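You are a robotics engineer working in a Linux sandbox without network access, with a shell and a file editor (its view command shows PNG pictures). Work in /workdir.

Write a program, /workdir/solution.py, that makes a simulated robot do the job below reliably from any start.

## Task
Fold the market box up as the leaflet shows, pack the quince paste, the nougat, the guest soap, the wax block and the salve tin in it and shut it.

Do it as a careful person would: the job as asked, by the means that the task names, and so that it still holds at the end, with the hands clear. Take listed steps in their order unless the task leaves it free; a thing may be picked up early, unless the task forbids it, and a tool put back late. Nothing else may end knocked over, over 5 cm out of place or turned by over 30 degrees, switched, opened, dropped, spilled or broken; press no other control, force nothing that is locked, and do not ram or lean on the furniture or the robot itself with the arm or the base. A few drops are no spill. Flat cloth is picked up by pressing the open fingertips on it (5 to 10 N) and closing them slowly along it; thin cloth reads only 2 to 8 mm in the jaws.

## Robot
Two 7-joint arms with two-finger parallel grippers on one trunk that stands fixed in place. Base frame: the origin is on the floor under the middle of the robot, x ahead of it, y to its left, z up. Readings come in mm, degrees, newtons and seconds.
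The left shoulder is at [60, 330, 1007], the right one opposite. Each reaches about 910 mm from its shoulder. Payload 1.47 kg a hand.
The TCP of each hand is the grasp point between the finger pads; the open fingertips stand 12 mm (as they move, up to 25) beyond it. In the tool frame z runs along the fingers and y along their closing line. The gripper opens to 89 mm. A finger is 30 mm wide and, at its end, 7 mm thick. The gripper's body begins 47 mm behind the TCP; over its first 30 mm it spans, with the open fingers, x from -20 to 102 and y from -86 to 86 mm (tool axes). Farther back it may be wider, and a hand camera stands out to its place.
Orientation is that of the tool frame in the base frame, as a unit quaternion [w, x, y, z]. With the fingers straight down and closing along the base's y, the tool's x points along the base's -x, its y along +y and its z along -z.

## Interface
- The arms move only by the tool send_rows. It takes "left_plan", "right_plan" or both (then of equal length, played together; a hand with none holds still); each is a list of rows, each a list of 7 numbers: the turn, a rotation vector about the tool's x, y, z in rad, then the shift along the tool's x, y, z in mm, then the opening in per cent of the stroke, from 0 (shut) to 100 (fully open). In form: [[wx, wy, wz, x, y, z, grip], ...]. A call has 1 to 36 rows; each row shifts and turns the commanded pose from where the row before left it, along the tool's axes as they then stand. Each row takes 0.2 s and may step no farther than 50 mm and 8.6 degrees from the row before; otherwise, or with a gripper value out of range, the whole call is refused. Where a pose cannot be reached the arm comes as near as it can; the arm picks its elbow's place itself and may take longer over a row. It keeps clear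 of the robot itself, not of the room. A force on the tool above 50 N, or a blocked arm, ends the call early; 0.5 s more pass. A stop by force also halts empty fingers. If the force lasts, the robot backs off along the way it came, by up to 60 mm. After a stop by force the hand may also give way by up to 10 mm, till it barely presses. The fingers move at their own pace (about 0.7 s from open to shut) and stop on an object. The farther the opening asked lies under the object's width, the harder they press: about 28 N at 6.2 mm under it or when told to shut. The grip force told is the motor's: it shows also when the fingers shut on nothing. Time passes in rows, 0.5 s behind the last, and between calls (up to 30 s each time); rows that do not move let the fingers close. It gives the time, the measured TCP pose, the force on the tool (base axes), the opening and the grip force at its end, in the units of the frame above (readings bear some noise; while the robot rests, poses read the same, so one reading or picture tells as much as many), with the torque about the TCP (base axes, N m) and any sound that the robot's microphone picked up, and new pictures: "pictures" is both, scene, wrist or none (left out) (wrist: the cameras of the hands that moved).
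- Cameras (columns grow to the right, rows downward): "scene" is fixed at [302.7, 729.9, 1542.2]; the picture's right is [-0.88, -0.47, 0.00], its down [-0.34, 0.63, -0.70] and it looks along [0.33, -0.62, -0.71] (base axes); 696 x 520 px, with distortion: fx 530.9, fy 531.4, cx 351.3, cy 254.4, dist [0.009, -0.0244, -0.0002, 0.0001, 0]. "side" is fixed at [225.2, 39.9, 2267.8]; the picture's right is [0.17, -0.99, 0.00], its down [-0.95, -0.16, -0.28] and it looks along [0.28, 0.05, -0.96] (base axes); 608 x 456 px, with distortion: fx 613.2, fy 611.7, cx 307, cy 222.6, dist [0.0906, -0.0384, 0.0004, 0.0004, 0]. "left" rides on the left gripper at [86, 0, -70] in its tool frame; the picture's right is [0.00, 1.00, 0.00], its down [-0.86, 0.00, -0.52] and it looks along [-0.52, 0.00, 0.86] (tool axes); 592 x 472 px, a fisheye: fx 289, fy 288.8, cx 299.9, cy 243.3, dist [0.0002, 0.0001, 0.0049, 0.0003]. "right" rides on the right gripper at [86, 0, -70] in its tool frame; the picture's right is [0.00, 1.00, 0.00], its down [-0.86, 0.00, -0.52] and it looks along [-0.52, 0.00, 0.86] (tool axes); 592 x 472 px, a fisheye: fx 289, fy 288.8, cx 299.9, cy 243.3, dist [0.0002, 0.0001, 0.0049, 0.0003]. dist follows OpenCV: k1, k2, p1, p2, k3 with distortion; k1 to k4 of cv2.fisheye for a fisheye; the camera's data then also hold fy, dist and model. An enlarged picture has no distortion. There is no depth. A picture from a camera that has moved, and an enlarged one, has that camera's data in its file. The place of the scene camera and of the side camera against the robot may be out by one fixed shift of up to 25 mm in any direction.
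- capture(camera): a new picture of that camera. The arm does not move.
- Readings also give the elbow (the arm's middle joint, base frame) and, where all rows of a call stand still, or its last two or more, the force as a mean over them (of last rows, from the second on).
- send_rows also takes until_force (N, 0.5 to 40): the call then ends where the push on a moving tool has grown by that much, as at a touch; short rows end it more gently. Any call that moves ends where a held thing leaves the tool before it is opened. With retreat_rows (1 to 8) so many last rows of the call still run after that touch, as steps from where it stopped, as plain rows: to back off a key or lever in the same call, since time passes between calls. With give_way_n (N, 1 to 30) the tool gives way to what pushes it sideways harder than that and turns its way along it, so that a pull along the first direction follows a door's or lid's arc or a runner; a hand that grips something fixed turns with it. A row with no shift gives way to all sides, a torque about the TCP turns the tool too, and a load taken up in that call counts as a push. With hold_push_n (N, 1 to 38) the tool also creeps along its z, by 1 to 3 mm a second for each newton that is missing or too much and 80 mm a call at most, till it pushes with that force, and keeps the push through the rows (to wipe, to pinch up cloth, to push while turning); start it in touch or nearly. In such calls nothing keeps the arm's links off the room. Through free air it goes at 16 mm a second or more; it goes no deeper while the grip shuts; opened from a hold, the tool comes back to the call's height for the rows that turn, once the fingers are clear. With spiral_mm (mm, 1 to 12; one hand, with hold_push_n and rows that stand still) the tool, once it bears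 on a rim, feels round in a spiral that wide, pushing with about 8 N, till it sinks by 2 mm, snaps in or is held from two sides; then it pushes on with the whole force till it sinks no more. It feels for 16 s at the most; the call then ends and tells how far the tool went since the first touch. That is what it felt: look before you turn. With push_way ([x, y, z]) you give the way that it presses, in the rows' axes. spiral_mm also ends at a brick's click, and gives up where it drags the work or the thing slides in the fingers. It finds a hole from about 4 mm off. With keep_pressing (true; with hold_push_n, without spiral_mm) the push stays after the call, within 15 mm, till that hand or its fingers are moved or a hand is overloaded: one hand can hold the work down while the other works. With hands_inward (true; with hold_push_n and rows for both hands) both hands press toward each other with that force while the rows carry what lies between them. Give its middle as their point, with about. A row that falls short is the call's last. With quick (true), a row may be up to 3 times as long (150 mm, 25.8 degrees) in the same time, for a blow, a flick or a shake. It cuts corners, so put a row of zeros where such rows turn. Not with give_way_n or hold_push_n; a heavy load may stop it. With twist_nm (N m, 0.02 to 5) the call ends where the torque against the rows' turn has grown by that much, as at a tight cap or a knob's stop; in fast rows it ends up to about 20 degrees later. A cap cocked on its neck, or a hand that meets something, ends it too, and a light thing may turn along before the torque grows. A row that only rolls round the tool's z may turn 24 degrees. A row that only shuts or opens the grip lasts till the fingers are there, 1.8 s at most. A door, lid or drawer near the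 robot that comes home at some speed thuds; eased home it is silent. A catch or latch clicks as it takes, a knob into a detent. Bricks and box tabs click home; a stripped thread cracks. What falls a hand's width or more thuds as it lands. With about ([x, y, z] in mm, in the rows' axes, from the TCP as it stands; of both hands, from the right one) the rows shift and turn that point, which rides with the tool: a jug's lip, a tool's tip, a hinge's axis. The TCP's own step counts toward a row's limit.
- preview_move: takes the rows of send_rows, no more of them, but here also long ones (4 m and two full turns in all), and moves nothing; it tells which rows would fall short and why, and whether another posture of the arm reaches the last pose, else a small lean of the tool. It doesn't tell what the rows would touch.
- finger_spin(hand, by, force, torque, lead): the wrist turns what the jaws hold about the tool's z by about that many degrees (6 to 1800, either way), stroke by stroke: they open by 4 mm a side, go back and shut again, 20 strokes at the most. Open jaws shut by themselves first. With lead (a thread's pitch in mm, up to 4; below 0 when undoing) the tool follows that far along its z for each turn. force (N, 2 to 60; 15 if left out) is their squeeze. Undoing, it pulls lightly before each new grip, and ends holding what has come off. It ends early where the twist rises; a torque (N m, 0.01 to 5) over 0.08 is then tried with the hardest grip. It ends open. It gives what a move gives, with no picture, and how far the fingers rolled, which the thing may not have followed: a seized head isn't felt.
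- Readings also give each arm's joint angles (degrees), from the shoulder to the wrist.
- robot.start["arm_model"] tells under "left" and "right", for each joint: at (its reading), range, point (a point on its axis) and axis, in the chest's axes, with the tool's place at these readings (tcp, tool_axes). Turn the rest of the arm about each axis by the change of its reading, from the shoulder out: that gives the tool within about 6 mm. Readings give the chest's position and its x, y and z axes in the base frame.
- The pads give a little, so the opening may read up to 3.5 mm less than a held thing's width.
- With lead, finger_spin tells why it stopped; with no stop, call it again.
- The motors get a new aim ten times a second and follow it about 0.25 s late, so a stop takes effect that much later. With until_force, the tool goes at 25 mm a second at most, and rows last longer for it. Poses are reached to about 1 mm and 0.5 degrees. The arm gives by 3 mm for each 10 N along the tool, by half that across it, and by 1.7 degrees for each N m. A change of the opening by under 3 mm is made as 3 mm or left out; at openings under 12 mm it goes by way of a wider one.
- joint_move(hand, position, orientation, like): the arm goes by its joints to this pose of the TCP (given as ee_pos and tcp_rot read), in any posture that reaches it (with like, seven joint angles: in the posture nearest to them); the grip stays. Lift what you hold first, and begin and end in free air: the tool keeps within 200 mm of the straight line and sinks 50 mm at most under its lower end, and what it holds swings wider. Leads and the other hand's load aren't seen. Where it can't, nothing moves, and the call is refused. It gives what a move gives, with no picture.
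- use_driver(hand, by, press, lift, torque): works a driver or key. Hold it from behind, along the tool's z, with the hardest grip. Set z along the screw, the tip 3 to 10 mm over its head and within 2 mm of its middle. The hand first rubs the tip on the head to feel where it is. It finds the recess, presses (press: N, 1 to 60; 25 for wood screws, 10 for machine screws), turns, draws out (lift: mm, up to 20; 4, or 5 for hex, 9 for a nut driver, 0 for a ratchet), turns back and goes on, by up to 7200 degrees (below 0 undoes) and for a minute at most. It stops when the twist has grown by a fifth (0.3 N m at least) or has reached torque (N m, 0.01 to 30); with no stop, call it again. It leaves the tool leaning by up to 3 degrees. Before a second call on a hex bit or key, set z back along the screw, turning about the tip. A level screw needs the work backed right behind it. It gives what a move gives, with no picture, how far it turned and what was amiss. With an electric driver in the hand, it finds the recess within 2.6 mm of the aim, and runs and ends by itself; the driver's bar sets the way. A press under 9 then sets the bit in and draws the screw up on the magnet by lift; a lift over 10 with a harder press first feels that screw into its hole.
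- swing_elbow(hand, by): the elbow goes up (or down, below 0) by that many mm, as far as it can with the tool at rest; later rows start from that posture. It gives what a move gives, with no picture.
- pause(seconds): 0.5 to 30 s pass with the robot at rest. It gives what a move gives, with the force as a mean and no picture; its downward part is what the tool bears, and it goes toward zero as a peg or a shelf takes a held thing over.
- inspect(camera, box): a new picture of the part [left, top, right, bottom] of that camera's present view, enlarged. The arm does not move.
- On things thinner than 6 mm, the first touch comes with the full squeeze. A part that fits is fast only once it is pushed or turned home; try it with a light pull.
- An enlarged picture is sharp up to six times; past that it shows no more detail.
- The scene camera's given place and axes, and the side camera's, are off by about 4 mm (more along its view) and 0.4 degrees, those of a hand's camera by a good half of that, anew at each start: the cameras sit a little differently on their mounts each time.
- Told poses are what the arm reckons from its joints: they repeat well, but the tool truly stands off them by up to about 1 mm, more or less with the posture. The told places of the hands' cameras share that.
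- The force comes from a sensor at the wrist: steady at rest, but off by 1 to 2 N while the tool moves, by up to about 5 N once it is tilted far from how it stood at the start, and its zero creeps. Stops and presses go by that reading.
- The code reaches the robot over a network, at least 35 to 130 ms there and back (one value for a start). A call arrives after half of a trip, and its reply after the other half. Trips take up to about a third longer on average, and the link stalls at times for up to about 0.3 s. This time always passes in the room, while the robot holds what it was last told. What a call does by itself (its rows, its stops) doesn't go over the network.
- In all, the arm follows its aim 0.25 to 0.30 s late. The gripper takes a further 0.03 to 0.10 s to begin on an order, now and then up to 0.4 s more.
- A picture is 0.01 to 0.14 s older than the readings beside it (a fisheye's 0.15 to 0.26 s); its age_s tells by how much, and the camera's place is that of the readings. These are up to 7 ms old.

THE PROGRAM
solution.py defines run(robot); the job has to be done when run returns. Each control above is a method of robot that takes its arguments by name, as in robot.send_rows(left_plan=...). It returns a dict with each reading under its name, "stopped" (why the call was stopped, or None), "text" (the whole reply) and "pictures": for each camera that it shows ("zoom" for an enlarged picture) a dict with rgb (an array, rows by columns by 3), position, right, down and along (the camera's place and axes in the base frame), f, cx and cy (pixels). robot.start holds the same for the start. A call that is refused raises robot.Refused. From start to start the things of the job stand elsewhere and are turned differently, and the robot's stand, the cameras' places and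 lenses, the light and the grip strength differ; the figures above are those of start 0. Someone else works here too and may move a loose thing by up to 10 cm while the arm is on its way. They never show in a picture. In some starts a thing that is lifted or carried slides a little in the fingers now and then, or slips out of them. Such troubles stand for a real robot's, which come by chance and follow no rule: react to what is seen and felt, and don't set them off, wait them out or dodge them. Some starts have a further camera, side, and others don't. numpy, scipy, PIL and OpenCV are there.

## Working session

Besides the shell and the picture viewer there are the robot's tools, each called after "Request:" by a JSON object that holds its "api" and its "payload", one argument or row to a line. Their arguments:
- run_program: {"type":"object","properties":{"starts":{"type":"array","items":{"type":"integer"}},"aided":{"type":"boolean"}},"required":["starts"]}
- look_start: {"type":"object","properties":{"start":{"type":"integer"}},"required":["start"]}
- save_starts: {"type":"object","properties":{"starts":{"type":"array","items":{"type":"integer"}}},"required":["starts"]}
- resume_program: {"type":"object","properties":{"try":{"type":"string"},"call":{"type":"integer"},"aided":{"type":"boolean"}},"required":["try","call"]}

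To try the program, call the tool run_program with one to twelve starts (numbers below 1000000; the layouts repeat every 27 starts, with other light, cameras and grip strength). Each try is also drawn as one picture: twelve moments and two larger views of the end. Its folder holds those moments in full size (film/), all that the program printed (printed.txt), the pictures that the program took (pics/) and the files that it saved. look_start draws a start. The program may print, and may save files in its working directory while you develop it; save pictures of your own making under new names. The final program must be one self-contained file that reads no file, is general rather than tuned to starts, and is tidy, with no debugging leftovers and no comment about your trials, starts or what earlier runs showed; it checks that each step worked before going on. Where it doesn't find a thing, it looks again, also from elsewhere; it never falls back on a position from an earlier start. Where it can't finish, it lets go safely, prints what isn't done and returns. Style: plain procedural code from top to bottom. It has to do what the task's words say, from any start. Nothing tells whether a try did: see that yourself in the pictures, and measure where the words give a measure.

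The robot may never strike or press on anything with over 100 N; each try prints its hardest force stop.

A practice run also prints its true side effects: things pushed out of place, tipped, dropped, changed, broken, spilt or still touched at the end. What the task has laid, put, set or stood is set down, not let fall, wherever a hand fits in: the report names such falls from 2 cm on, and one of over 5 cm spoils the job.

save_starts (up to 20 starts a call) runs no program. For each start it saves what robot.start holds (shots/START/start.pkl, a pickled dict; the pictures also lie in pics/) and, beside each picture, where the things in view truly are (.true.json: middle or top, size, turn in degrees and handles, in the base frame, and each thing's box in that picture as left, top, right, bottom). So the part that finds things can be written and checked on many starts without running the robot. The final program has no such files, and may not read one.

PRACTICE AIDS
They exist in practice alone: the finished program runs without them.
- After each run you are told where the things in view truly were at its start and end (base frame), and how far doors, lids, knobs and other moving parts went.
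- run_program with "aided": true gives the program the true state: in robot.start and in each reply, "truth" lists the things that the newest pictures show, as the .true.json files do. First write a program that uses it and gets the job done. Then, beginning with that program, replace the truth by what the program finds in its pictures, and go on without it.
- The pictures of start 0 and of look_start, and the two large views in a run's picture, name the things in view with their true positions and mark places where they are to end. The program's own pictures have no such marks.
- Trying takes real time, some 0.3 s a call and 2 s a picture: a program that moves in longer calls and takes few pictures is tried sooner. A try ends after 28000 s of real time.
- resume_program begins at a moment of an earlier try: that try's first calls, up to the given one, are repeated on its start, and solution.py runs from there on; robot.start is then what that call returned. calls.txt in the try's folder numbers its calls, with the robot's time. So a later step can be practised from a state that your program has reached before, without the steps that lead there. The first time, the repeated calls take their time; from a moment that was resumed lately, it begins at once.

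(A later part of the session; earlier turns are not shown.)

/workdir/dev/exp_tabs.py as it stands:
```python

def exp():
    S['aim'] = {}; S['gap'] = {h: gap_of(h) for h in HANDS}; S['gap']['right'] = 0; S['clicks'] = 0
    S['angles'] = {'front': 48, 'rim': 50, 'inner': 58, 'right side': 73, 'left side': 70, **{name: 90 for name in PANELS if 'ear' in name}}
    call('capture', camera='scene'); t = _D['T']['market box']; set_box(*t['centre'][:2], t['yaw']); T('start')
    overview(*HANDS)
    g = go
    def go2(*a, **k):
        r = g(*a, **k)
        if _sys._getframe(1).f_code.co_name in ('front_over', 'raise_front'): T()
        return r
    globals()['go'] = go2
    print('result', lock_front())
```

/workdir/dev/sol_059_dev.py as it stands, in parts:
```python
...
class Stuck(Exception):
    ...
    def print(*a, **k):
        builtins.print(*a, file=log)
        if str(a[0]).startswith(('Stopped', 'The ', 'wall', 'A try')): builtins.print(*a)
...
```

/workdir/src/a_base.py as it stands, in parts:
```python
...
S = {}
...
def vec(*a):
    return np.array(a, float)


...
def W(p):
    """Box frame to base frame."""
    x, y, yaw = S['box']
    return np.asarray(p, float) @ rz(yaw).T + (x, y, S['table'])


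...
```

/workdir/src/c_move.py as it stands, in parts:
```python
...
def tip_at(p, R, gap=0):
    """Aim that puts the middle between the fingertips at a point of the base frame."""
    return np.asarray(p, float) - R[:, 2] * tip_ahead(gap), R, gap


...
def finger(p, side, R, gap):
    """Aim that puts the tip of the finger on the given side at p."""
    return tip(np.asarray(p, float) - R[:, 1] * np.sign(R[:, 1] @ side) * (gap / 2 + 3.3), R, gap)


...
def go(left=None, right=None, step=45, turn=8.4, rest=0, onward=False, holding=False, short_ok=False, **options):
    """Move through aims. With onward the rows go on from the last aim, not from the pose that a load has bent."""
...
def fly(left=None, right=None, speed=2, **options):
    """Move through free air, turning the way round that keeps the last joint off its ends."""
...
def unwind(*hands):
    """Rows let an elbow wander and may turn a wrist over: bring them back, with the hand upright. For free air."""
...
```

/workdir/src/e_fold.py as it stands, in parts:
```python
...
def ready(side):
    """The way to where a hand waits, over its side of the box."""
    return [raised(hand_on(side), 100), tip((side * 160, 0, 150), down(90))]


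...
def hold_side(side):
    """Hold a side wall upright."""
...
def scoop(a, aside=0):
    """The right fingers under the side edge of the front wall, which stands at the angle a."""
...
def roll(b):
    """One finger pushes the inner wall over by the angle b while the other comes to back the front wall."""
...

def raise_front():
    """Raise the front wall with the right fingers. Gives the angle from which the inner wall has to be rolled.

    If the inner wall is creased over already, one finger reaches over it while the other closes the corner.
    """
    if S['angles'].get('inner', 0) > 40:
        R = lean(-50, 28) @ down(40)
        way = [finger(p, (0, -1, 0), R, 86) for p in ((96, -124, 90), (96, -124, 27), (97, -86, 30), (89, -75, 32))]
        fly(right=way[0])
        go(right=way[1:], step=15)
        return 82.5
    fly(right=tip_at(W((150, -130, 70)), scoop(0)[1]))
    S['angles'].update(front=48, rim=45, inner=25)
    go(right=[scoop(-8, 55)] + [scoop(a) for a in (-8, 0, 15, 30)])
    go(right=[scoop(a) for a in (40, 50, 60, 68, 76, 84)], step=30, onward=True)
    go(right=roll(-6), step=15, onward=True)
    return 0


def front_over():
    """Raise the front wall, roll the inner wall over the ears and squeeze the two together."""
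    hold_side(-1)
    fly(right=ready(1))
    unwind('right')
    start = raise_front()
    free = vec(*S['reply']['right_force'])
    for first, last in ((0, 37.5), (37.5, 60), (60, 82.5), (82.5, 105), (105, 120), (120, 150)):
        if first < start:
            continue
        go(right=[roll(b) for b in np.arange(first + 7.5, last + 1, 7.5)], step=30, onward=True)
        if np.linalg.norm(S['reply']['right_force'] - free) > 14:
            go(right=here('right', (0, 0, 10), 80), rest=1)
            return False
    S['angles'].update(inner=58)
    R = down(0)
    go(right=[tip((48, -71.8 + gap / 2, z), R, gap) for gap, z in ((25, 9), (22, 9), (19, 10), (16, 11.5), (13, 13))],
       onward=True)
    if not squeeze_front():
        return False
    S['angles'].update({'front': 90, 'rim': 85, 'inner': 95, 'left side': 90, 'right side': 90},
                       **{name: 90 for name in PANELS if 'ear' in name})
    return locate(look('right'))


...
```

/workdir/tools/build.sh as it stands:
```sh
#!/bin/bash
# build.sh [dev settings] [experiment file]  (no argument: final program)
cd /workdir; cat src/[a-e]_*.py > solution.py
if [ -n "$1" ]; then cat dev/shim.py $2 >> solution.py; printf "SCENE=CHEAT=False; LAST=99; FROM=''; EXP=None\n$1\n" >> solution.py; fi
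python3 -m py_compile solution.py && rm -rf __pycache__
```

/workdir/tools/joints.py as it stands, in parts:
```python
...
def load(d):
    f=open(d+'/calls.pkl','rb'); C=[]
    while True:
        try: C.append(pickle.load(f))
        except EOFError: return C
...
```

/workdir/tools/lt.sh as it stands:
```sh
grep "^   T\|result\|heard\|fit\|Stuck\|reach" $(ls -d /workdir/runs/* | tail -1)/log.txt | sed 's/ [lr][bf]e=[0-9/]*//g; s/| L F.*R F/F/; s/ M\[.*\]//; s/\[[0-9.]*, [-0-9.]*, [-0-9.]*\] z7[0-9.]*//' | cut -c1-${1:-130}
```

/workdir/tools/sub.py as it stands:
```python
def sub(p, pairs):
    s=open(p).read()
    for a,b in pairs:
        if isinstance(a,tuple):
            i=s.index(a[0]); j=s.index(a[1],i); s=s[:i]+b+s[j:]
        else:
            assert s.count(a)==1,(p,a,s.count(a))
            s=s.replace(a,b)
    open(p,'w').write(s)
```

```bash
cd /workdir && cat src/d_goods.py; bash tools/lt.sh 150; ls runs/082_start199 runs/082_start199/pics | head -40
```

```text
# ---------------------------------------------------------------- surveying

def survey_views():
    """Views of the whole table, from two places for each hand."""
    views = []
    for left, right, height in ((450, -400, 390), (190, -130, 360)):
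        z = S['table'] + height
        fly_high(150, 2.5, left=(vec(600, left, z), down(90), OPEN), right=(vec(600, right, z), down(-90), OPEN))
        views += look(*HANDS)
    return views


def close_views():
    """Views of the table from lower down, stop by stop along it."""
    for x, y in ((520, 330), (700, 300), (600, 480), (600, 170)):
        z = S['table'] + 280
        fly_high(150, left=tip_at((x, y, z), down(0), OPEN), right=tip_at((x, 40 - y, z), down(0), OPEN))
        yield look(*HANDS)


def find_anywhere(views, names):
    S['goods'].update(find_goods(views, names, grid(330, 1000, -600, 700, 2, HEIGHT)))


def search_goods(names):
    """Look all over the table for goods whose places are not known."""
    for views in close_views():
        find_anywhere(views, [name for name in names if name not in S['goods']])
        if all(name in S['goods'] for name in names):
            return
    raise Stuck('not found: ' + ', '.join(name for name in names if name not in S['goods']))


def survey():
    views = survey_views()
    more = close_views()
    while find_blank(views) < .7 or find_edge(views) < .12:
        views += next(more, None) or give_up("the blank or the table's edge is not to be seen")
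    S['table doubt'] = 2
    S['goods'] = {}
    find_anywhere(views, GOODS)
    if len(S['goods']) < len(GOODS):
        search_goods(GOODS)
    map_table(views)


# ---------------------------------------------------------------- handling the goods

GRIP_HEIGHT = 7


def radius(name):
    return np.linalg.norm(GOODS[name]['outline'], axis=1).max()


def off_good(name, points):
    """How far points lie beside a good on the table."""
    place, flat = S['goods'][name], points[..., :2].reshape(-1, 2)
    return outside_silhouette(GOODS[name]['outline'], 0, flat, place, vec(0, 0, 1)).reshape(points.shape[:-1])


def off_tray(points):
    """How far points lie beside the folded box and its open lid."""
    local = L(points)
    return np.max([abs(local[..., 0]) - 88, -72 - local[..., 1], local[..., 1] - 270], 0)


def in_tray(place):
    x, y, _ = L((*place[:2], 0))
    return 'back' in S['angles'] and abs(x) < 80 and abs(y) < 62


def wrist_bend(d, R):
    """How far the tool points under the forearm's line, or aside from it; d leads from the shoulder to the wrist."""
    length, level = np.linalg.norm(d, axis=-1), unit(d * (1, 1, 0))
    dip = np.arccos(np.clip((length ** 2 + 427 ** 2 - 297 ** 2) / (2 * 427 * length), -1, 1))
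    slope = np.degrees(np.arcsin(d[..., 2] / length) - dip) - 21
    under, aside = level @ R[:, 2] * sind(slope) - R[2, 2] * cosd(slope), np.cross(level, R[:, 2])[..., 2]
    return np.degrees(np.arcsin(np.minimum(np.hypot(excess(under), aside), 1)) - np.arcsin(excess(-under)))


def arm_strain(hand, tips, R):
    """How far a fingertip place is out of the arm's reach, or asks for too straight a wrist."""
    d = tips - 270 * R[:, 2] - SHOULDER[hand]
    length = np.linalg.norm(d, axis=-1)
    return excess(length - 708) + excess(280 - length) + 4 * excess(14 - wrist_bend(d, R))


def grip_rotation(a, tilt):
    return lean(a + 180, tilt) @ down(a)


def grip_point(place, tilt):
    floor = 1.8 * in_tray(place)
    return vec(*place[:2], S['table'] + floor + max(GRIP_HEIGHT, 3.5 + tip_drop(grip_rotation(0, tilt))))


def hand_crowding(name, tips, R, opening):
    """How much the fingers would meet other goods or the tray's walls, and the hand anything tall."""
    corners = [(x, s * (opening / 2 + y), 0) for x in (-16, 0, 16) for y in (0, 10) for s in (-1, 1)]
    fingers = tips[..., None, :] + corners @ R.T
    body = tips[..., None, :] + [(110, 0, -100), (-57, 0, -100), (0, 86, -100), (0, -86, -100), (-50, 0, -180)] @ R.T
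    clear = np.min([np.full(tips.shape[:-1], 99.)]
                   + [off_good(n, fingers).min(-1) for n in S['goods'] if n != name], 0)
    tall = room(body).min(-1)
    if in_tray(S['goods'][name]) and tips.ndim == 1:
        clear = min(clear, ((84, 63) - abs(L(fingers)[:, :2])).min() + 3)
    elif 'back' in S['angles']:
        tall = np.minimum(tall, off_tray(body).min(-1) + 20)
    return 8 * excess(4 - clear) + .5 * excess(15 - tall)


def best_grip(name, packing):
    """The best way to grip a good where it lies: (cost, hand, bearing, tilt, width, opening)."""
    good, place = GOODS[name], S['goods'][name]
    hand = HANDS[int(place[1] < 0)]
    choices = []
    for closing, width in good['grips'][:1 if packing else None]:
        for a in place[2] + closing + 90 + np.arange(0, 360, good['repeat']):
            twist = abs(wrap(a - outward(hand, place)))
            for tilt in (0,) if packing else (0, 10, 18, 25, 31, 37, 43):
                p, R = grip_point(place, tilt), grip_rotation(a, tilt)
                for spare in (24, 12):
                    opening = min(width + spare, OPEN)
                    cost = (10 * arm_strain(hand, p, R) + hand_crowding(name, p, R, opening)
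                            + .02 * twist + 2 * max(twist - 110, 0) + .15 * tilt + .2 * (24 + width - opening))
                    choices.append((cost, hand, a, tilt, width, opening))
    return min(choices)


def can_pack(name):
    return best_grip(name, True)[0] < 30


def recheck(views, names):
    """Bring the places of goods up to date where the views show them. Gives the names of those not seen."""
    missing = []
    for name in names:
        x, y, _ = S['goods'][name]
        seen = find_goods(views, [name], grid(x - 140, x + 140, y - 140, y + 140, 1.25, HEIGHT))
        S['goods'].update(seen)
        missing += [name] * (not seen)
    return missing


def find_again(name):
    S['goods'].pop(name, None)
    search_goods([name])
    fly(*map(parked, HANDS))


def take(name, packing):
    """Grip a good on the table. Gives (hand, bearing, tilt, width), or None where it has to be tried afresh."""
    _, hand, a, tilt, width, opening = best_grip(name, packing)
    place, R = S['goods'][name], grip_rotation(a, tilt)
    p = grip_point(place, tilt)
    back = .2 * unit((SHOULDER[hand] - p) * (1, 1, 0)) + (0, 0, 1)
    low = 70 if in_tray(place) else 45
    ways = {hand: [raised(hand, 150), tip_at(p + 143 * back, R, opening), tip_at(p + low * back, R, opening)]}
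    if abs(L(pose(other(hand))[0])[0]) < 200 and 'back' in S['angles']:
        ways[other(hand)] = parked(other(hand))
    fly(**ways)
    if recheck(look(hand), [name]):
        find_again(name)
        return None
    seen = S['goods'][name]
    turned = wrap(seen[2] - place[2], GOODS[name]['repeat'])
    if np.linalg.norm(seen[:2] - place[:2]) > 15 or abs(turned) > 15:
        return None
    a += turned
    p, R = grip_point(seen, tilt), grip_rotation(a, tilt)
    go(**{hand: [tip_at(p + (0, 0, z), R, opening) for z in (low - 10, 19)]}, holding=True)
    go(**{hand: tip_at(p, R, opening)}, step=7, until_force=5)
    if pose(hand)[0][2] < tip_at(p, R, opening)[0][2] + 4:
        go(**{hand: tip_at(p, R, width)[:2] + (width + 9,)})
        go(**{hand: here(hand, gap=0)}, rest=1, holding=True)
        if -4 < gap_of(hand) - width < 8:
            return hand, a, tilt, gap_of(hand)
    go(**{hand: here(hand, gap=opening)}, rest=2)
    go(**{hand: raised(hand, 75)})
    return None


def still_held(hand, width):
    return abs(gap_of(hand) - width) < 3.5


def lost(name, hand):
    """After a slip: open the hand, and look for the good under it."""
    p = pose(hand)[0]
    S['goods'][name] = vec(p[0], p[1], 0)
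    go(**{hand: [raised(hand, 40)[:2] + (60,), raised(hand, 130)[:2] + (OPEN,)]})
    if recheck(look(hand), [name]):
        find_again(name)


def set_down(hand, aim):
    """Lower a held good till it bears, and give how far over the aim that was."""
    go(**{hand: (aim[0] - (0, 0, 3), aim[1], 0)}, step=5, until_force=3, holding=True)
    return pose(hand)[0][2] - aim[0][2]


def free_spot(name, hand, a, tilt, width, in_the_way):
    """Where to put a good so that it is near enough to pack and out of the way: (fingertip place, bearing)."""
    start = grip_point(S['goods'][name], tilt)
    spots = grid(380, 860, -560, 640, 12, start[2] - S['table']).reshape(-1, 3)
    spots = spots[(spots[:, 0] > edge_x(spots[:, 1]) + 55) & (room(spots) > 55)]
    distance = np.linalg.norm((spots - SHOULDER[hand])[:, :2], axis=1)
    cost = (.2 * np.linalg.norm(spots - start, axis=1) + 1.5 * excess(distance - 650)
            + 4 * excess(in_the_way(spots) + radius(name) + 15)
            + 2 * excess(95 - room(spots)) + 50 * ((spots[:, 1] < 0) != (hand == 'right')))
    for n in S['goods'].keys() - {name}:
        cost += 5 * excess(radius(name) + 32 - off_good(n, spots))
    if not in_tray(start):
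        for s in (.25, .5, .75):
            between = start + (spots - start) * s
            cost += 5 * excess(min(55, room(start)) - room(between))
            if 'back' in S['angles']:
                cost += 5 * excess(min(70, off_tray(start)) - off_tray(between))
    choices = []
    for b in outward(hand, start) + np.arange(-90, 91, 15):
        twist = abs(wrap(b - bearing((spots - SHOULDER[hand]).T)))
        total = (cost + hand_crowding(name, spots, grip_rotation(b, tilt), width + 14)
                 + .2 * twist + 2 * excess(twist - 80))
        for s in (.33, .67, 1):
            total += 10 * arm_strain(hand, start + (spots - start) * s, grip_rotation(a + (b - a) * s, tilt))
        choices.append((total.min(), total.argmin(), b))
    _, i, b = min(choices)
    return spots[i], b


def passes_others(name, way):
    """Whether a good's way leads close by another one that lies on the table."""
    return any(off_good(n, way).min() < radius(n) + 30
               for n, place in S['goods'].items() if n != name and not in_tray(place))


def shift_good(name, in_the_way):
    """Move a good to a better place on the table, or part of the way there."""
    from_tray = in_tray(S['goods'][name])
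    grip = take(name, False)
    if grip is None:
        return
    hand, a, tilt, width = grip
    place = S['goods'][name]
    start = grip_point(place, tilt)
    a = outward(hand, start) + wrap(a - outward(hand, start))
    spot, b = free_spot(name, hand, a, tilt, width, in_the_way)

    def at(s, height):
        p = start + (spot - start) * s + (0, 0, height)
        return tip_at(p, grip_rotation(a + (b - a) * s, tilt), width)[:2] + (0,)

    lift = 62 if from_tray else 27 if passes_others(name, np.linspace(start, spot, 12)) else 9
    fly(**{hand: [here(hand, (0, 0, lift))] + [at(s, lift) for s in (.33, .67, 1)] + [at(1, 6)]},
        speed=1, holding=True)
    if not still_held(hand, width):
        return lost(name, hand)
    set_down(hand, at(1, 0))
    S['goods'][name] = vec(*spot[:2], place[2] + b - a)
    go(**{hand: here(hand, gap=min(width + 14, OPEN))}, rest=1)
    go(**{hand: raised(hand, 60)})
    if recheck(look(hand), [name]):
        find_again(name)


def pack_good(name):
    """One try at taking a good from the table into its place in the box."""
    grip = take(name, True)
    if grip is None:
        return
    hand, a, _, width = grip
    place, slot = S['goods'][name], vec(*GOODS[name]['slot'], GRIP_HEIGHT + 1.8)
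    toward = outward(hand, W(slot))
    b = toward + wrap(S['box'][2] - toward, 180)

    def at(p):
        return tip_at(W(p), down(b), width)[:2] + (0,)

    side = np.sign(L((*place[:2], 0))[0])
    gate = vec(side * 145, slot[1], GRIP_HEIGHT)
    way = np.linspace(grip_point(place, 0), W(gate), 12)
    lift = vec(0, 0, 27 if passes_others(name, way) else 12)
    over = vec(0, 0, 58)
    fly(**{hand: [here(hand, lift), at(gate + lift), at(gate + over + (0, 0, 2)), at(slot + over)]},
        speed=1, holding=True)
    if not still_held(hand, width):
        return lost(name, hand)
    if not locate(look(hand)):
        overview(other(hand))
    for inward in (0, 9, 18):
        slot[0] = GOODS[name]['slot'][0] - inward * np.sign(slot[0])
        go(**{hand: at(slot + over)}, holding=True)
        if not still_held(hand, width) or set_down(hand, at(slot)) < 30:
            break
        go(**{hand: here(hand, (0, 0, 8))}, holding=True)
    else:
        raise Stuck('the %s does not go down into the box' % name)
    if not still_held(hand, width):
        return lost(name, hand)
    go(**{hand: here(hand, gap=width + 5)}, rest=1)
    go(**{hand: raised(hand, 110)})
    S['goods'][name] = vec(*W(slot)[:2], place[2] + b - a)
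    recheck(look(hand), [name])


def try_with(name, attempt, *arguments):
    """One try at moving a good. If it is broken off, the good is set down and looked for afresh."""
    try:
        attempt(name, *arguments)
    except Stuck as trouble:
        print('A try was broken off: %s.' % trouble)
        for hand in HANDS:
            put_down(hand)
            go(**{hand: raised(hand, 200)}, short_ok=True)
        unwind(*HANDS)
        find_again(name)


def pack_goods():
    def near_box(points):
        return 75 - off_tray(points)

    for _ in range(3):
        for name in GOODS:
            for _ in range(10):
                if in_tray(S['goods'][name]):
                    break
                if can_pack(name):
                    try_with(name, pack_good)
                else:
                    try_with(name, shift_good, near_box)
            else:
                raise Stuck('the %s could not be packed' % name)
        fly(left=parked('left'), right=[raised('right', 130), tip((-5, 0, 130), down(0), OPEN)])
        missing = recheck(look('right'), GOODS)
        if missing:
            missing = recheck(overview(*HANDS), missing)
        for name in missing:
            find_again(name)
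        if all(map(in_tray, S['goods'].values())):
            return
    raise Stuck('the goods do not stay in the box')


# ---------------------------------------------------------------- bringing the blank to the table's edge

# Where a fingertip sits in a notch of the blank and the way out of it; the notches that the two hands can use together.
NOTCHES = {'back': (vec(123, 132.6, 0), vec(13, 5, 0)), 'front': (vec(101, -137.3, 0), vec(7, -7, 0))}
PAIRS = [((first, s), (second, -s)) for first, second in (('back', 'back'), ('back', 'front'), ('front', 'back'))
         for s in (-1, 1)]
FIELD = np.stack(np.meshgrid(*[np.arange(-480, 481, 4.)] * 2, indexing='ij'), -1)


def distances(mask):
    return 4 * (cv2.distanceTransform((~mask).astype(np.uint8), cv2.DIST_L2, 5)
                - cv2.distanceTransform(mask.astype(np.uint8), cv2.DIST_L2, 5))


FROM_BLANK = distances(on_blank(FIELD) | np.any(
    [np.hypot(abs(FIELD[..., 0]) - p[0], FIELD[..., 1] - p[1]) < 24 for p, _ in NOTCHES.values()], 0))
FROM_WORK = distances(np.any([(abs(FIELD[..., 0]) < x) & (FIELD[..., 1] < y)
                              for x, y in ((215, 10), (182, 225), (140, 300))], 0))


def placed(poses, points):
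    """Points of the blank on the table, for many poses (x, y, yaw) at once."""
    c, s = cosd(poses[..., 2:]), sind(poses[..., 2:])
    x, y = np.asarray(points, float).T[:2]
    return np.stack([poses[..., :1] + c * x - s * y, poses[..., 1:2] + s * x + c * y], -1)


def field_at(field, poses, points):
    """A distance field of the blank at points of the table, for many poses at once."""
    c, s = cosd(poses[..., 2:]), sind(poses[..., 2:])
    x, y = points[:, 0] - poses[..., :1], points[:, 1] - poses[..., 1:2]
    i, j = (np.clip(np.round((v + 480) / 4).astype(int), 0, 240) for v in (c * x + s * y, c * y - s * x))
    return field[i, j]


def track(corners, count=8):
    """Poses along the legs between corner poses; one more axis, for the legs."""
    s = np.linspace(0, 1, count + 1)[:, None]
    return corners[..., :-1, None, :] * (1 - s) + corners[..., 1:, None, :] * s


def stretch(poses, pair):
    """For both hands: how far a notch is out of easy reach, and how much of a lean across the blank makes up for it."""
    arms = placed(poses, [NOTCHES[kind][0] * (s, 1, 1) for kind, s in pair]) - [SHOULDER[h][:2] for h in HANDS]
    sideways = placed(poses * (0, 0, 1), [(s, 0) for _, s in pair])
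    return excess(np.linalg.norm(arms, axis=-1) - 690), excess((unit(arms) * sideways).sum(-1))


def pair_trouble(poses, pair):
    """What speaks against guiding the blank through each leg with the fingers in a pair of notches."""
    tips = placed(poses, [NOTCHES[kind][0] * (s, 1, 1) for kind, s in pair])
    x, y = tips[..., 0], tips[..., 1]
    short, gain = stretch(poses, pair)
    trouble = (excess(short - 60 * gain ** 2 - 5) + .03 * short + excess(edge_x(y) - 45 - x)
               + excess(65 - room(tips))).max((-1, -2))
    trouble += excess(118 - y[..., 0] + y[..., 1]).max(-1)
    at_edge = abs(x - edge_x(y) + 5) < 22
    return trouble + (excess(np.diff(x, axis=-2) - .5) * (at_edge[..., 1:, :] | at_edge[..., :-1, :])).sum((-1, -2))


def in_the_way(corners, points):
    """How deep points lie in what the blank sweeps, or in the space that folding needs."""
    swept = field_at(FROM_BLANK, track(corners), points).min((-2, -3)) - 6
    return -np.minimum(swept, field_at(FROM_WORK, corners[..., -1, :], points))


def work_x(y):
    """The base lies so far onto the table that the front parts overhang, but the hands have room before the trunk."""
    return edge_x(y) + np.clip(425 - edge_x(y), 14, 33)


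def rate_ways(corners):
    """The cost of ways for the blank, and the pair of notches for each of their legs."""
    poses = track(corners)
    middle = placed(poses, [(0, 55)])[..., 0, :]
    trouble = excess(edge_x(middle[..., 1]) + 45 - middle[..., 0]).max((1, 2))
    clearance = min(12, room(placed(S['box'], RIM)).min())
    trouble += excess(clearance - room(placed(poses, RIM[::6]))).max((1, 2, 3))
    goal = corners[:, -1]
    wings = placed(goal, [(-85, 195), (85, 195)]) - [SHOULDER[hand][:2] for hand in HANDS]
    trouble += excess(np.linalg.norm(wings, axis=-1) - 706).max(1)
    pairs = np.stack([pair_trouble(poses, pair) for pair in PAIRS], -1)
    choices = np.indices((len(PAIRS),) * 3 + (1,)).reshape(4, -1).T
    options = 20 * pairs[:, range(4), choices].sum(-1) + 50 * (np.diff(choices) != 0).sum(1)
    depth = in_the_way(corners, np.array(list(S['goods'].values()))) + [radius(name) for name in S['goods']]
    goods = (80 * (depth > 0) + .3 * np.clip(depth + 15, 0, 60)).sum(1)
    length = np.linalg.norm(np.diff(corners, axis=1) * (1, 1, 3), axis=-1).sum(1)
    cost = 20 * trouble + options.min(1) + goods + .1 * length + .2 * abs(goal[:, 1] - 40)
    return cost, choices[options.argmin(1)]


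def plan_way():
    """A way for the blank to the table's edge, ending with a straight pull: its corner poses and pairs of notches."""
    random = np.random.default_rng(1)
    start = S['box'].copy()
    square = -90 - np.degrees(np.arctan(S['edge'][1]))
    start[2] = square + wrap(start[2] - square)

    def ways(v):
        y = np.clip(v[:, 6], -10, 90)
        goal = np.column_stack([work_x(y), y, np.full(len(y), square)])
        straight = start + (goal + (22, 0, 0) - start)[:, None] * vec(0, 1, 2, 3)[:, None] / 3
        return np.hstack([straight + np.pad(v[:, :6].reshape(-1, 2, 3), ((0, 0), (1, 1), (0, 0))), goal[:, None]])

    spread = vec(60, 60, 25, 50, 50, 20, 40)
    tries = random.normal(size=(1500, 7)) * spread + (0, 0, 0, 0, 0, 0, 40)
    for scale in np.geomspace(.6, .06, 9):
        best = tries[np.argsort(rate_ways(ways(tries))[0])[:25]]
        tries = np.vstack([best, np.repeat(best, 16, 0) + random.normal(size=(400, 7)) * spread * scale])
    cost, pairs = rate_ways(ways(tries))
    i = cost.argmin()
    return ways(tries)[i], pairs[i]


def search_blank():
    if find_blank(survey_views()) < .7:
        raise Stuck('the blank is not to be seen')


def see_blank():
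    """Whether the hands see the blank about where it should be; if not, it is looked for afresh."""
    views = look(*HANDS)
    if fit_box(views, PANELS, reaches=(20, 14, 8, 5, 3)) > .6:
        recheck(views, [n for n, place in S['goods'].items() if field_at(FROM_BLANK, S['box'], place[None]) < 110])
        return True
    search_blank()
    return False


def guide_blank(corners, pair):
    """Set a shut fingertip in each of two opposite notches and slide the blank through the corner poses."""
    expected = S['box'].copy()
    seats = {}
    for hand, (kind, s) in zip(HANDS, pair):
        p, out = (v * (s, 1, 1) for v in NOTCHES[kind])
        twists = [max(abs(wrap(q[2] + flip - outward(hand, placed(q, [p])[0]))) for q in corners) for flip in (0, 180)]
        seats[hand] = p, out, 180 * np.argmin(twists)

    def at(hand, q, z, loose=0):
        p, out, a = seats[hand]
        short, gain = (v[HANDS.index(hand)] for v in stretch(q, pair))
        R = lean(q[2] + 90 + 90 * np.sign(p[0]), min(short / 4, 15 * gain)) @ down(q[2] + a)
        return tip_at((*placed(q, [p + loose * out])[0], S['table'] + z + 11.5 * abs(R[2, 0])), R)

    fly_high(150, **{h: at(h, corners[0], 120, 1) for h in HANDS})
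    fly(**{h: at(h, corners[0], 30, 1) for h in HANDS})
    if not see_blank() or np.abs(S['box'] - expected).max() > 12:
        return
    corners = corners.copy()
    corners[0] += S['box'] - expected
    go(**{h: at(h, corners[0], 7, 1) for h in HANDS})
    touches = {}
    for hand in HANDS:
        if go(**{hand: at(hand, corners[0], -6, 1)}, step=3, until_force=4)['stopped']:
            touches[hand] = S['table'] + pose(hand)[0][2] - at(hand, corners[0], 0, 1)[0][2]
    if touches:
        S['table'], S['table doubt'] = np.mean(list(touches.values())) + .4, .7
    level = {hand: touches.get(hand, S['table']) - S['table'] - 2 for hand in HANDS}
    poses = np.vstack([corners[:1], *track(corners, 6)[:, 1:]])
    go(**{h: [at(h, q, level[h]) for q in poses] for h in HANDS}, step=7, turn=2, rest=1)
    go(**{h: [at(h, corners[-1], z, .3) for z in (level[h] + 2, 70)] for h in HANDS})
    set_box(*corners[-1, :2], wrap(corners[-1, 2]))
    see_blank()


def at_work_place():
    x, y, yaw = S['box']
    return abs(x - work_x(y)) < 7 and -20 < y < 100 and abs(wrap(yaw + 90 + np.degrees(np.arctan(S['edge'][1])))) < 3.5


def bring_blank():
    for _ in range(16):
        if at_work_place():
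            corners, pairs = np.array([S['box'], S['box']]), None
        else:
            corners, pairs = plan_way()
        blocking = [n for n, place in S['goods'].items() if in_the_way(corners, place[None])[0] + radius(n) > 0]
        if blocking:
            try_with(blocking[0], shift_good, lambda points: in_the_way(corners, points))
        elif pairs is None:
            break
        else:
            legs = np.argmax(np.r_[pairs, -1] != pairs[0])
            try:
                guide_blank(corners[:legs + 1], PAIRS[pairs[0]])
            except Stuck as trouble:
                print('A try was broken off: %s.' % trouble)
                search_blank()
    else:
        raise Stuck("the blank could not be brought to the table's edge")
    views = []
    for x, a in ((-60, 180), (-150, 0)):
        fly(left=[raised('left', 110), tip((x - 15, 30, 120), down(150 if a else 0), OPEN)],
            right=[raised('right', 110), tip((15 - x, 30, 120), down(30 if a else 180), OPEN)], short_ok=True)
        views += look(*HANDS)
    if fit_box(views, PANELS, reaches=(5, 3, 2, 2), calibrate=True) < .65:
        raise Stuck('the blank is not where it was brought')
   T start box at (0,0,0.0) tilt0 inner=58 ls=77 rim=84 front=90 rs=77 F[0,-1,0] g0.0
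   fit @overview L0 0.68  moved [-0.1, 0.1, 0.0] err(-0.1,-0.1,0.0) tilt0 ls=77/70 rim=84/50 front=90/48 rs=77/73
   T  box at (-2,1,-0.0) tilt0 inner=54 ls=90 rim=44 front=74 rs=76 F[4,-2,0] g87.0
   T  box at (-6,1,-0.0) tilt0 inner=53 ls=90 rim=42 front=91 rs=85 F[8,-4,12] g53.8
   T  box at (-5,2,1.0) tilt0 inner=55 ls=90 rim=42 front=91 rs=88 F[3,-4,22] g49.9
   T  box at (1,-1,-0.0) tilt0 inner=55 ls=90 rim=46 front=69 rs=78 F[0,-1,0] g80.3
result False
runs/082_start199:
calls.pkl
calls.txt
film
film.png
log.txt
looks.pkl
marks.pkl
pics
printed.txt
solution.py

runs/082_start199/pics:
189_right.json
189_right.png
190_scene.json
190_scene.png
191_scene.json
191_scene.png
193_left.json
193_left.png
194_right.json
194_right.png
201_scene.json
201_scene.png
203_scene.json
203_scene.png
205_scene.json
205_scene.png
207_scene.json
207_scene.png
```

```bash
cd /workdir && cat tools/crop.py; grep -n "scene" runs/082_start199/calls.txt | tail; python3 - <<'E'
import json
print(json.load(open('/workdir/runs/082_start199/pics/205_scene.json')))
E
```

```text
import sys,cv2,numpy as np
# crop.py x0 y0 x1 y1 cols width files...
x0,y0,x1,y1,cols,w=map(int,sys.argv[1:7]); ims=[]
for f in sys.argv[7:]:
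    im=cv2.imread(f)[y0:y1,x0:x1]; im=cv2.resize(im,None,fx=w/im.shape[1],fy=w/im.shape[1],interpolation=cv2.INTER_CUBIC)
    cv2.putText(im,f.split('/')[-1][:-4],(4,16),0,0.5,(0,255,255),1); ims.append(im)
while len(ims)%cols: ims.append(ims[0]*0)
cv2.imwrite('/workdir/view/a.png',np.vstack([np.hstack(ims[i:i+cols]) for i in range(0,len(ims),cols)]))
{'position': [360.4, -974.7, 1677.6], 'right': [0.9804, -0.1972, 0.0], 'down': [-0.1316, -0.654, -0.745], 'along': [0.1469, 0.7303, -0.6671], 'f': 704.9, 'cx': 351.3, 'cy': 254.4, 'fy': 705.6, 'dist': [0.009, -0.0244, -0.0002, 0.0001, 0], 'model': 'radial', 'age_s': 0.092}
```

View /workdir/runs/082_start199/pics/205_scene.png

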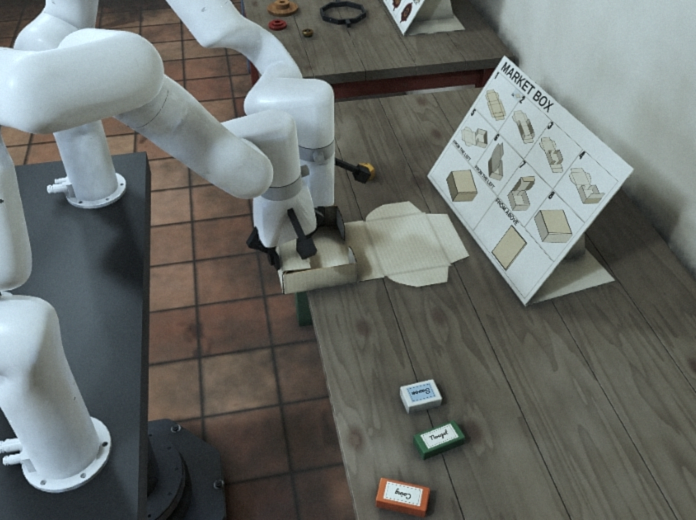

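```bash
cd /workdir && python3 tools/crop.py 230 180 390 310 2 480 runs/082_start199/pics/{201,203,205,207}_scene.png; grep -n "front_over\|raise_front" runs/082_start199/log.txt | cut -c1-150
```

```text
(no output)
```

View /workdir/view/a.png

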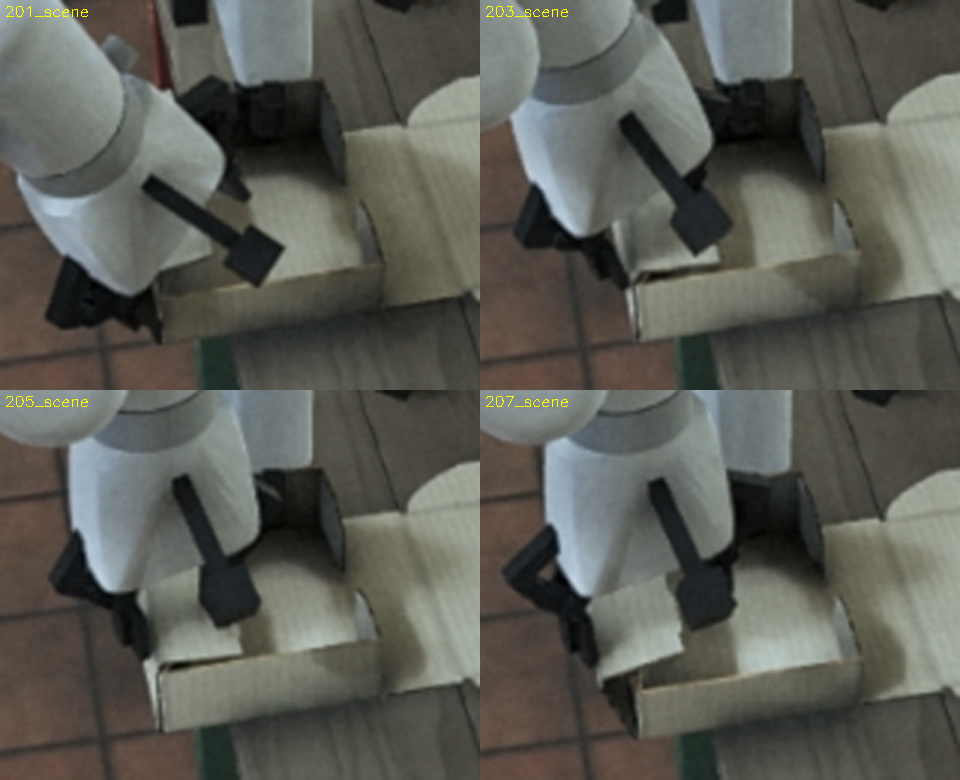

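```bash
cd /workdir && cat runs/082_start199/log.txt | cut -c1-220 | tail -32; grep -n "front_over\|  T" runs/077_start199/log.txt | head -20 | cut -c1-200
```

```text
==== STEP 4 exp after call 158  wall 0
   T start box at (0,0,0.0) tilt0 lbe=88 lfe=86 inner=58 ls=77 rim=84 front=90 rfe=86 rs=77 rbe=92 | L F[0,0,0] M[0.05,-0.0,0.0] g32.6 R F[0,-1,0] M[0.08,0.01,0.0] g0.0
#161 251s fly_high L[-99,82,250] F[0,0,0] g32.6 R[101,78,251] F[0,-1,0] g0.0 
   fit @overview L0 0.68 [481.9, 21.1, -89.0] z739.3 moved [-0.1, 0.1, 0.0] err(-0.1,-0.1,0.0) tilt0 lfe=86/90 ls=77/70 rim=84/50 front=90/48 rfe=86/90 rs=77/73
#164 253s go2 L[-93,24,75] F[0,0,0] g44.8 
#165 255s go2 L[-86,25,14] F[0,0,0] g32.0 
#166 256s go2 L[-87,26,14] F[0,0,0] g2.6 
#167 258s go2 R[160,0,150] F[0,-1,0] g0.0 
#168 260s go2 R[71,-93,111] F[0,-1,0] g86.4 J6=3 
#169 262s go2 R[65,-45,53] F[4,-2,0] g87.0 J6=-8 
   T  box at (-2,1,-0.0) tilt0 lbe=88 lfe=89 inner=54 ls=90 rim=44 front=74 rfe=109 rs=76 | L F[-3,2,2] M[0.14,0.1,0.0] g2.6 R F[4,-2,0] M[-0.06,-0.01,0.07] g87.0
#171 264s go2 R[51,-51,47] F[8,-4,12] g53.8 
   T  box at (-6,1,-0.0) tilt0 lbe=88 lfe=115 inner=53 ls=90 rim=42 front=91 rfe=128 rs=85 | L F[-8,2,3] M[0.09,0.15,-0.16] g2.6 R F[8,-4,12] M[0.22,0.31,-0.27] g53.8
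#173 266s go2 R[46,-47,48] F[3,-4,22] g49.9 
   T  box at (-5,2,1.0) tilt0 lbe=88 lfe=128 inner=55 ls=90 rim=42 front=91 rfe=129 rs=88 | L F[-7,2,3] M[0.15,0.2,0.0] g2.6 R F[3,-4,22] M[0.15,0.21,-0.28] g49.9
#175 267s go2 R[49,-53,53] F[0,-1,0] g80.3 
   T  box at (1,-1,-0.0) tilt0 lbe=88 lfe=88 inner=55 ls=90 rim=46 front=69 rfe=103 rs=78 | L F[0,0,1] M[0.04,-0.06,0.06] g2.6 R F[0,-1,0] M[-0.01,0.05,-0.03] g80.3
result False
The box is folded, packed and shut.
#177 269s go2 L[-87,25,13] F[0,0,0] g16.6 
#178 272s go2 L[-342,-46,240] F[0,0,0] g0.0 
#179 273s go2 R[49,-53,57] F[0,0,0] g89.0 
#180 277s go2 R[382,-59,240] F[0,0,-1] g0.0 
wall 92 sim 277
118:#124 207s front_over R[159,0,150] F[0,0,0] g0.0 
125:#131 215s front_over R[150,-129,71] F[0,0,0] g0.0 
126:#132 217s front_over R[70,-139,-1] F[1,1,-1] g0.0 
127:#133 220s front_over R[61,-91,68] F[0,-1,0] g0.0 
128:#134 221s front_over R[74,-104,67] F[1,0,1] g75.5 
129:#135 223s front_over R[76,-59,67] F[1,-2,1] g76.5 
130:#136 224s front_over R[66,-45,60] F[3,-2,3] g62.1 
131:#137 226s front_over R[61,-55,46] F[0,1,2] g72.0 J6=7 
132:#138 228s front_over R[50,-55,39] F[1,0,2] g51.2 
133:#139 229s front_over R[51,-53,34] F[0,0,2] g44.5 stopped in row 2 (right hand): the held thing left the tool
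134:#140 230s front_over R[51,-53,35] F[2,0,1] g44.8 
135:#141 232s front_over R[51,-56,15] F[-1,-1,3] g29.4 
136:#142 234s front_over R[49,-65,12] F[1,0,-2] g16.6 
141:   fit @front_over L21 0.80 [486.0, -12.1, -89.9] z739.3 moved [0.3, 1.2, 0.2] err(1.1,1.0,0.1) tilt0 inner=99/95 rim=80/85
```

```bash
cd /workdir && python3 - <<'E'
import sys; sys.path.insert(0,'tools')
from sub import sub
sub('src/e_fold.py', [("""        way = [finger(p, (0, -1, 0), R, 86) for p in ((96, -124, 90), (96, -124, 27), (97, -86, 30), (89, -75, 32))]
        fly(right=way[0])
        go(right=way[1:], step=15)
""","""        way = [finger(p, (0, -1, 0), R, 86) for p in ((96, -124, 90), (96, -124, 27), (94, -86, 30), (83, -76, 32),
                                                      (83, -70, 32))]
        fly(right=way[0])
        go(right=way[1:4], step=15)
        go(right=way[4:], step=15, rest=2, onward=True)
""")])
E
sed -i "s/sed 's\/ \[lr\]\[bf\]e=/sed 's\/ [lr]be=/" tools/lt.sh; cat tools/lt.sh
tools/build.sh "SCENE=False; LAST=4; FROM='077_start199'; EXP=(4, exp)" dev/exp_tabs.py
```

```text
grep "^   T\|result\|heard\|fit\|Stuck\|reach" $(ls -d /workdir/runs/* | tail -1)/log.txt | sed 's/ [lr]be=[0-9/]*//g; s/| L F.*R F/F/; s/ M\[.*\]//; s/\[[0-9.]*, [-0-9.]*, [-0-9.]*\] z7[0-9.]*//' | cut -c1-${1:-130}
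```

Request:
{"api": "resume_program", "payload": {
  "try": "076_start199",
  "call": 155,
  "aided": true
}}

```text
start 199: the program ran to its end; ended at 273 s after 24 calls; force stops 0; side effects: none; picture: runs/083_start199/film.png
truly, at the start (base frame, mm): market box middle [639.0, -112.0, 741.0], turned -3.0 degrees; quince paste middle [496.0, -286.0, 750.0], turned -117.0 degrees; market box inside top [640.0, -110.0, 742.0], turned -3.0 degrees; nougat middle [603.0, -422.0, 750.0], turned 12.0 degrees; guest soap middle [598.0, -340.0, 750.0], turned -175.0 degrees; wax block middle [639.0, 272.0, 750.0], turned -41.0 degrees; salve tin middle [524.0, 319.0, 750.0], turned 171.0 degrees; market box left lid wing middle [550.0, 85.0, 741.0], turned to 0.0 degrees (shut 90.0, open 0.0); market box left back ear middle [534.0, -10.0, 741.0], turned to 0.0 degrees (shut 90.0, open 0.0); market box lid flap middle [656.0, 162.0, 741.0], turned to 0.0 degrees (shut 90.0, open 0.0); market box lid middle [651.0, 75.0, 741.0], turned to 0.0 degrees (shut 90.0, open 0.0); market box left front ear middle [522.0, -202.0, 741.0], turned to -0.0 degrees (shut 90.0, open 0.0); market box inner wall middle [630.0, -263.0, 741.0], turned to -0.0 degrees (shut 90.0, open 0.0); market box back wall middle [645.0, -16.0, 741.0], turned to -0.0 degrees (shut 90.0, open 0.0); market box left side middle [528.0, -105.0, 741.0], turned to -0.0 degrees (shut 90.0, open 0.0); market box wall top middle [632.0, -236.0, 741.0], turned to -0.0 degrees (shut 90.0, open 0.0)
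truly, at the end (base frame, mm): market box middle [486.0, 13.0, 741.0], turned -88.0 degrees; quince paste middle [527.0, -501.0, 750.0], turned 155.0 degrees; market box inside top [488.0, 14.0, 743.0], turned -88.0 degrees; nougat middle [603.0, -422.0, 750.0], turned 12.0 degrees; guest soap middle [598.0, -340.0, 750.0], turned -175.0 degrees; wax block middle [639.0, 272.0, 750.0], turned -41.0 degrees; salve tin middle [524.0, 319.0, 750.0], turned 171.0 degrees; market box inner wall middle [408.0, 10.0, 797.0], turned to 58.7 degrees (shut 90.0, open 0.0); market box right front ear middle [419.0, -54.0, 773.0], turned to 86.2 degrees (shut 90.0, open 0.0); market box wall top middle [385.0, 9.0, 784.0], turned to 45.6 degrees (shut 90.0, open 0.0); market box front wall middle [400.0, 10.0, 761.0], turned to 51.7 degrees (shut 90.0, open 0.0); market box right side middle [490.0, -79.0, 766.0], turned to 75.4 degrees (shut 90.0, open 0.0); market box left side middle [482.0, 106.0, 766.0], turned to 74.8 degrees (shut 90.0, open 0.0); market box left back ear middle [552.0, 82.0, 773.0], turned to 87.5 degrees (shut 90.0, open 0.0); market box left front ear middle [414.0, 75.0, 773.0], turned to 87.2 degrees (shut 90.0, open 0.0); market box right back ear middle [556.0, -50.0, 773.0], turned to 91.9 degrees (shut 90.0, open 0.0)
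truly, parts that move: market box left lid wing turns from 90 (shut) to 0 (open) degrees: 0 at the start, 0 to 1.4 on the way, 1.4 at the end; market box left back ear turns from 90 (shut) to 0 (open) degrees: 0 at the start, 0 to 87.5 on the way, 87.5 at the end; market box lid flap turns from 90 (shut) to 0 (open) degrees: 0 at the start, 0 to 0 on the way, 0 at the end; market box lid turns from 90 (shut) to 0 (open) degrees: 0 at the start, 0 to 0 on the way, 0 at the end; market box left front ear turns from 90 (shut) to 0 (open) degrees: -0 at the start, -0 to 114.4 on the way, 87.2 at the end; market box inner wall turns from 90 (shut) to 0 (open) degrees: -0 at the start, -0 to 61.3 on the way, 58.7 at the end; market box back wall turns from 90 (shut) to 0 (open) degrees: -0 at the start, -0.5 to -0 on the way, -0 at the end; market box left side turns from 90 (shut) to 0 (open) degrees: -0 at the start, -0 to 90.8 on the way, 74.8 at the end
The box is folded, packed and shut.
The left hand could not be lifted clear: left hand out of reach, approached as far as the arm can: row 3 (row 3: the arm would meet the other arm; short by 10.0 mm and 0.0 degrees)
The right hand could not be lifted clear: right hand out of reach, approached as far as the arm can: row 1 (row 1: the arm would meet the other arm; short by 24.0 mm and 0.0 degrees)
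wall 86 sim 273
```

```bash
cd /workdir && bash tools/lt.sh 150
```

```text
   T start box at (0,0,0.0) tilt0 lfe=86 inner=58 ls=77 rim=84 front=90 rfe=86 rs=77 F[0,-1,0] g0.0
   fit @overview L0 0.70  moved [-0.1, 0.0, 0.0] err(-0.0,-0.1,0.0) tilt0 lfe=86/90 ls=77/70 rim=84/50 front=90/48 rfe=86/90 rs=77/73
   T  box at (-3,1,-0.0) tilt0 lfe=89 inner=53 ls=91 rim=43 front=76 rfe=110 rs=77 F[5,-2,0] g87.7
   T  box at (-3,2,-0.0) tilt0 lfe=90 inner=51 ls=91 rim=40 front=86 rfe=120 rs=78 F[5,-2,0] g87.7
   T  box at (-5,1,-0.0) tilt0 lfe=112 inner=57 ls=91 rim=39 front=91 rfe=117 rs=85 F[8,-4,14] g54.7
   T  box at (-5,1,-0.0) tilt0 lfe=114 inner=61 ls=91 rim=39 front=91 rfe=118 rs=88 F[1,-2,20] g48.0
   T  box at (2,0,-0.0) tilt0 lfe=88 inner=60 ls=90 rim=46 front=68 rfe=96 rs=82 F[0,0,0] g80.0
result False
#180 271s go2 L[-86,26,105] F[0,0,0] g16.6 left hand out of reach, approached as far as the arm can: row 3 (row 3: the arm would meet the other arm; s
The left hand could not be lifted clear: left hand out of reach, approached as far as the arm can: row 3 (row 3: the arm would meet the other arm; sho
#182 273s go2 R[50,-53,68] F[0,0,0] g89.0 J6=-64 right hand out of reach, approached as far as the arm can: row 1 (row 1: the arm would meet the other
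The right hand could not be lifted clear: right hand out of reach, approached as far as the arm can: row 1 (row 1: the arm would meet the other arm; s
```

```bash
cd /workdir && cp src/e_fold.py dev/e_fold_curled.py && python3 - <<'E'
import sys; sys.path.insert(0,'tools')
from sub import sub
s=open('src/e_fold.py').read()
a=s.index('def raise_front'); b=s.index('    free = vec(*S[\'reply\'][\'right_force\'])')
new='''def front_over():
    """Raise the front wall, roll the inner wall over the ears and squeeze the two together."""
    hold_side(-1)
    fly(right=ready(1))
    unwind('right')
    fly(right=tip_at(W((150, -130, 70)), scoop(0)[1]))
    S['angles'].update(front=48, rim=45, inner=25)
    go(right=[scoop(-8, 55)] + [scoop(a) for a in (-8, 0, 15, 30)])
    go(right=[scoop(a) for a in (40, 50, 60, 68, 76, 84)], step=30, onward=True)
    go(right=roll(-6), step=15, onward=True)
'''
s=s[:a]+new+s[b:]
s=s.replace("""        if first < start:
            continue
""","")
open('src/e_fold.py','w').write(s)
E
diff bak/src_076/e_fold.py src/e_fold.py; grep -h "==== STEP" runs/077_start19[59]/log.txt runs/077_start201/log.txt runs/077_start192/log.txt
```

```text
144,145c144,145
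<     go(right=at(12.5, 0), rest=1, onward=True)
<     go(right=[at(12, 13), at(11, 13)], rest=1, onward=True)
---
>     go(right=at(7, 0), step=3, rest=1, onward=True)
>     go(right=at(7, 13), rest=2, onward=True)
156c156
<     S['angles'].update(front=47, rim=45, inner=25)
---
>     S['angles'].update(front=48, rim=45, inner=25)
165a166
>     S['angles'].update(inner=58)
180c181
<     for again in (False, True):
---
>     for again in (False, True, True):
193a195,203
> def lock_front():
>     """One try at locking the front wall. If its tabs have not caught, it springs open and is looked for that way."""
>     try:
>         return (S['clicks'] > 0 or front_over()) and tabs_home()
>     finally:
>         if not S['clicks'] and S['angles'].get('inner', 0) > 80:
>             S['angles'].update({'front': 48, 'rim': 50, 'inner': 58, 'right side': 73})
> 
> 
196,197c206
<     persist('the inner wall does not go down', front_over)
<     persist("the inner wall's tabs do not click home", tabs_home)
---
>     persist("the inner wall's tabs do not click home", lock_front)
274c283
< def on_lid(a, side):
---
> def on_lid(a, side, deeper=0):
277c286
<     return finger((side * 22, 70.7 + 145 * cosd(a), 2 + 145 * sind(a) + tip_drop(R)), (0, 1, 0), R, 54)
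---
>     return finger((side * 22, 70.7 + 145 * cosd(a), 2 + 145 * sind(a) + tip_drop(R) - deeper), (0, 1, 0), R, 54)
290c299
< def wing_in(side):
---
> def lay_wing(side):
303,306c312,314
<     go(**{hand: [tip((side * x, 195, 12), R(0)) for x in (152, 108)]})
<     go(**{helper: [on_lid(a, -side) for a in np.linspace(40, 0, 7)]}, step=20)
<     press_down(helper, 22)
<     go(**{helper: here(helper, (0, 0, -9))}, step=2)
---
>     go(**{hand: [tip((side * x, 195, z), R(0)) for x, z in ((152, 27), (136, 19), (120, 14.5), (108, 12.5))]})
>     go(**{helper: [on_lid(a, -side) for a in (40, 33, 26, 20, 14, 9, 5, 2, 0)]}, step=20, rest=1)
>     go(**{helper: on_lid(0, -side, 7)}, step=2, rest=1, onward=True)
310a319,328
> 
> 
> def wing_in(side):
>     """One try at a wing. Even if it is broken off, the tray is set back on the table."""
>     hand, helper = hand_on(side), hand_on(-side)
>     try:
>         lay_wing(side)
>     except Stuck as trouble:
>         print('A try was broken off: %s.' % trouble)
>         go(**{hand: [here(hand, (side * 45, 0, z)) for z in (15, 70)]}, short_ok=True)
==== STEP 0 survey after call 0  wall 0
==== STEP 1 bring_blank after call 8  wall 41
==== STEP 2 fold_sides after call 76  wall 411
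==== STEP 3 fold_ears after call 99  wall 545
==== STEP 4 fold_front after call 131  wall 737
==== STEP 5 fold_back after call 153  wall 874
==== STEP 6 fold_flap after call 169  wall 963
==== STEP 7 fold_wings after call 181  wall 1052
==== STEP 0 survey after call 0  wall 0
==== STEP 1 bring_blank after call 9  wall 40
==== STEP 2 fold_sides after call 75  wall 387
==== STEP 3 fold_ears after call 92  wall 503
==== STEP 4 fold_front after call 123  wall 682
==== STEP 5 fold_back after call 152  wall 836
==== STEP 6 fold_flap after call 188  wall 1029
==== STEP 7 fold_wings after call 199  wall 1117
==== STEP 0 survey after call 0  wall 0
==== STEP 1 bring_blank after call 8  wall 34
==== STEP 2 fold_sides after call 102  wall 524
==== STEP 3 fold_ears after call 119  wall 642
==== STEP 4 fold_front after call 151  wall 827
==== STEP 5 fold_back after call 174  wall 972
==== STEP 6 fold_flap after call 191  wall 1069
==== STEP 7 fold_wings after call 202  wall 1155
==== STEP 0 survey after call 0  wall 0
==== STEP 1 bring_blank after call 9  wall 42
==== STEP 2 fold_sides after call 80  wall 409
==== STEP 3 fold_ears after call 98  wall 533
==== STEP 4 fold_front after call 131  wall 733
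==== STEP 5 fold_back after call 153  wall 859
==== STEP 6 fold_flap after call 169  wall 944
==== STEP 7 fold_wings after call 180  wall 1032
```

```bash
cd /workdir && tools/build.sh "SCENE=False; LAST=7"
```

```text
(no output)
```

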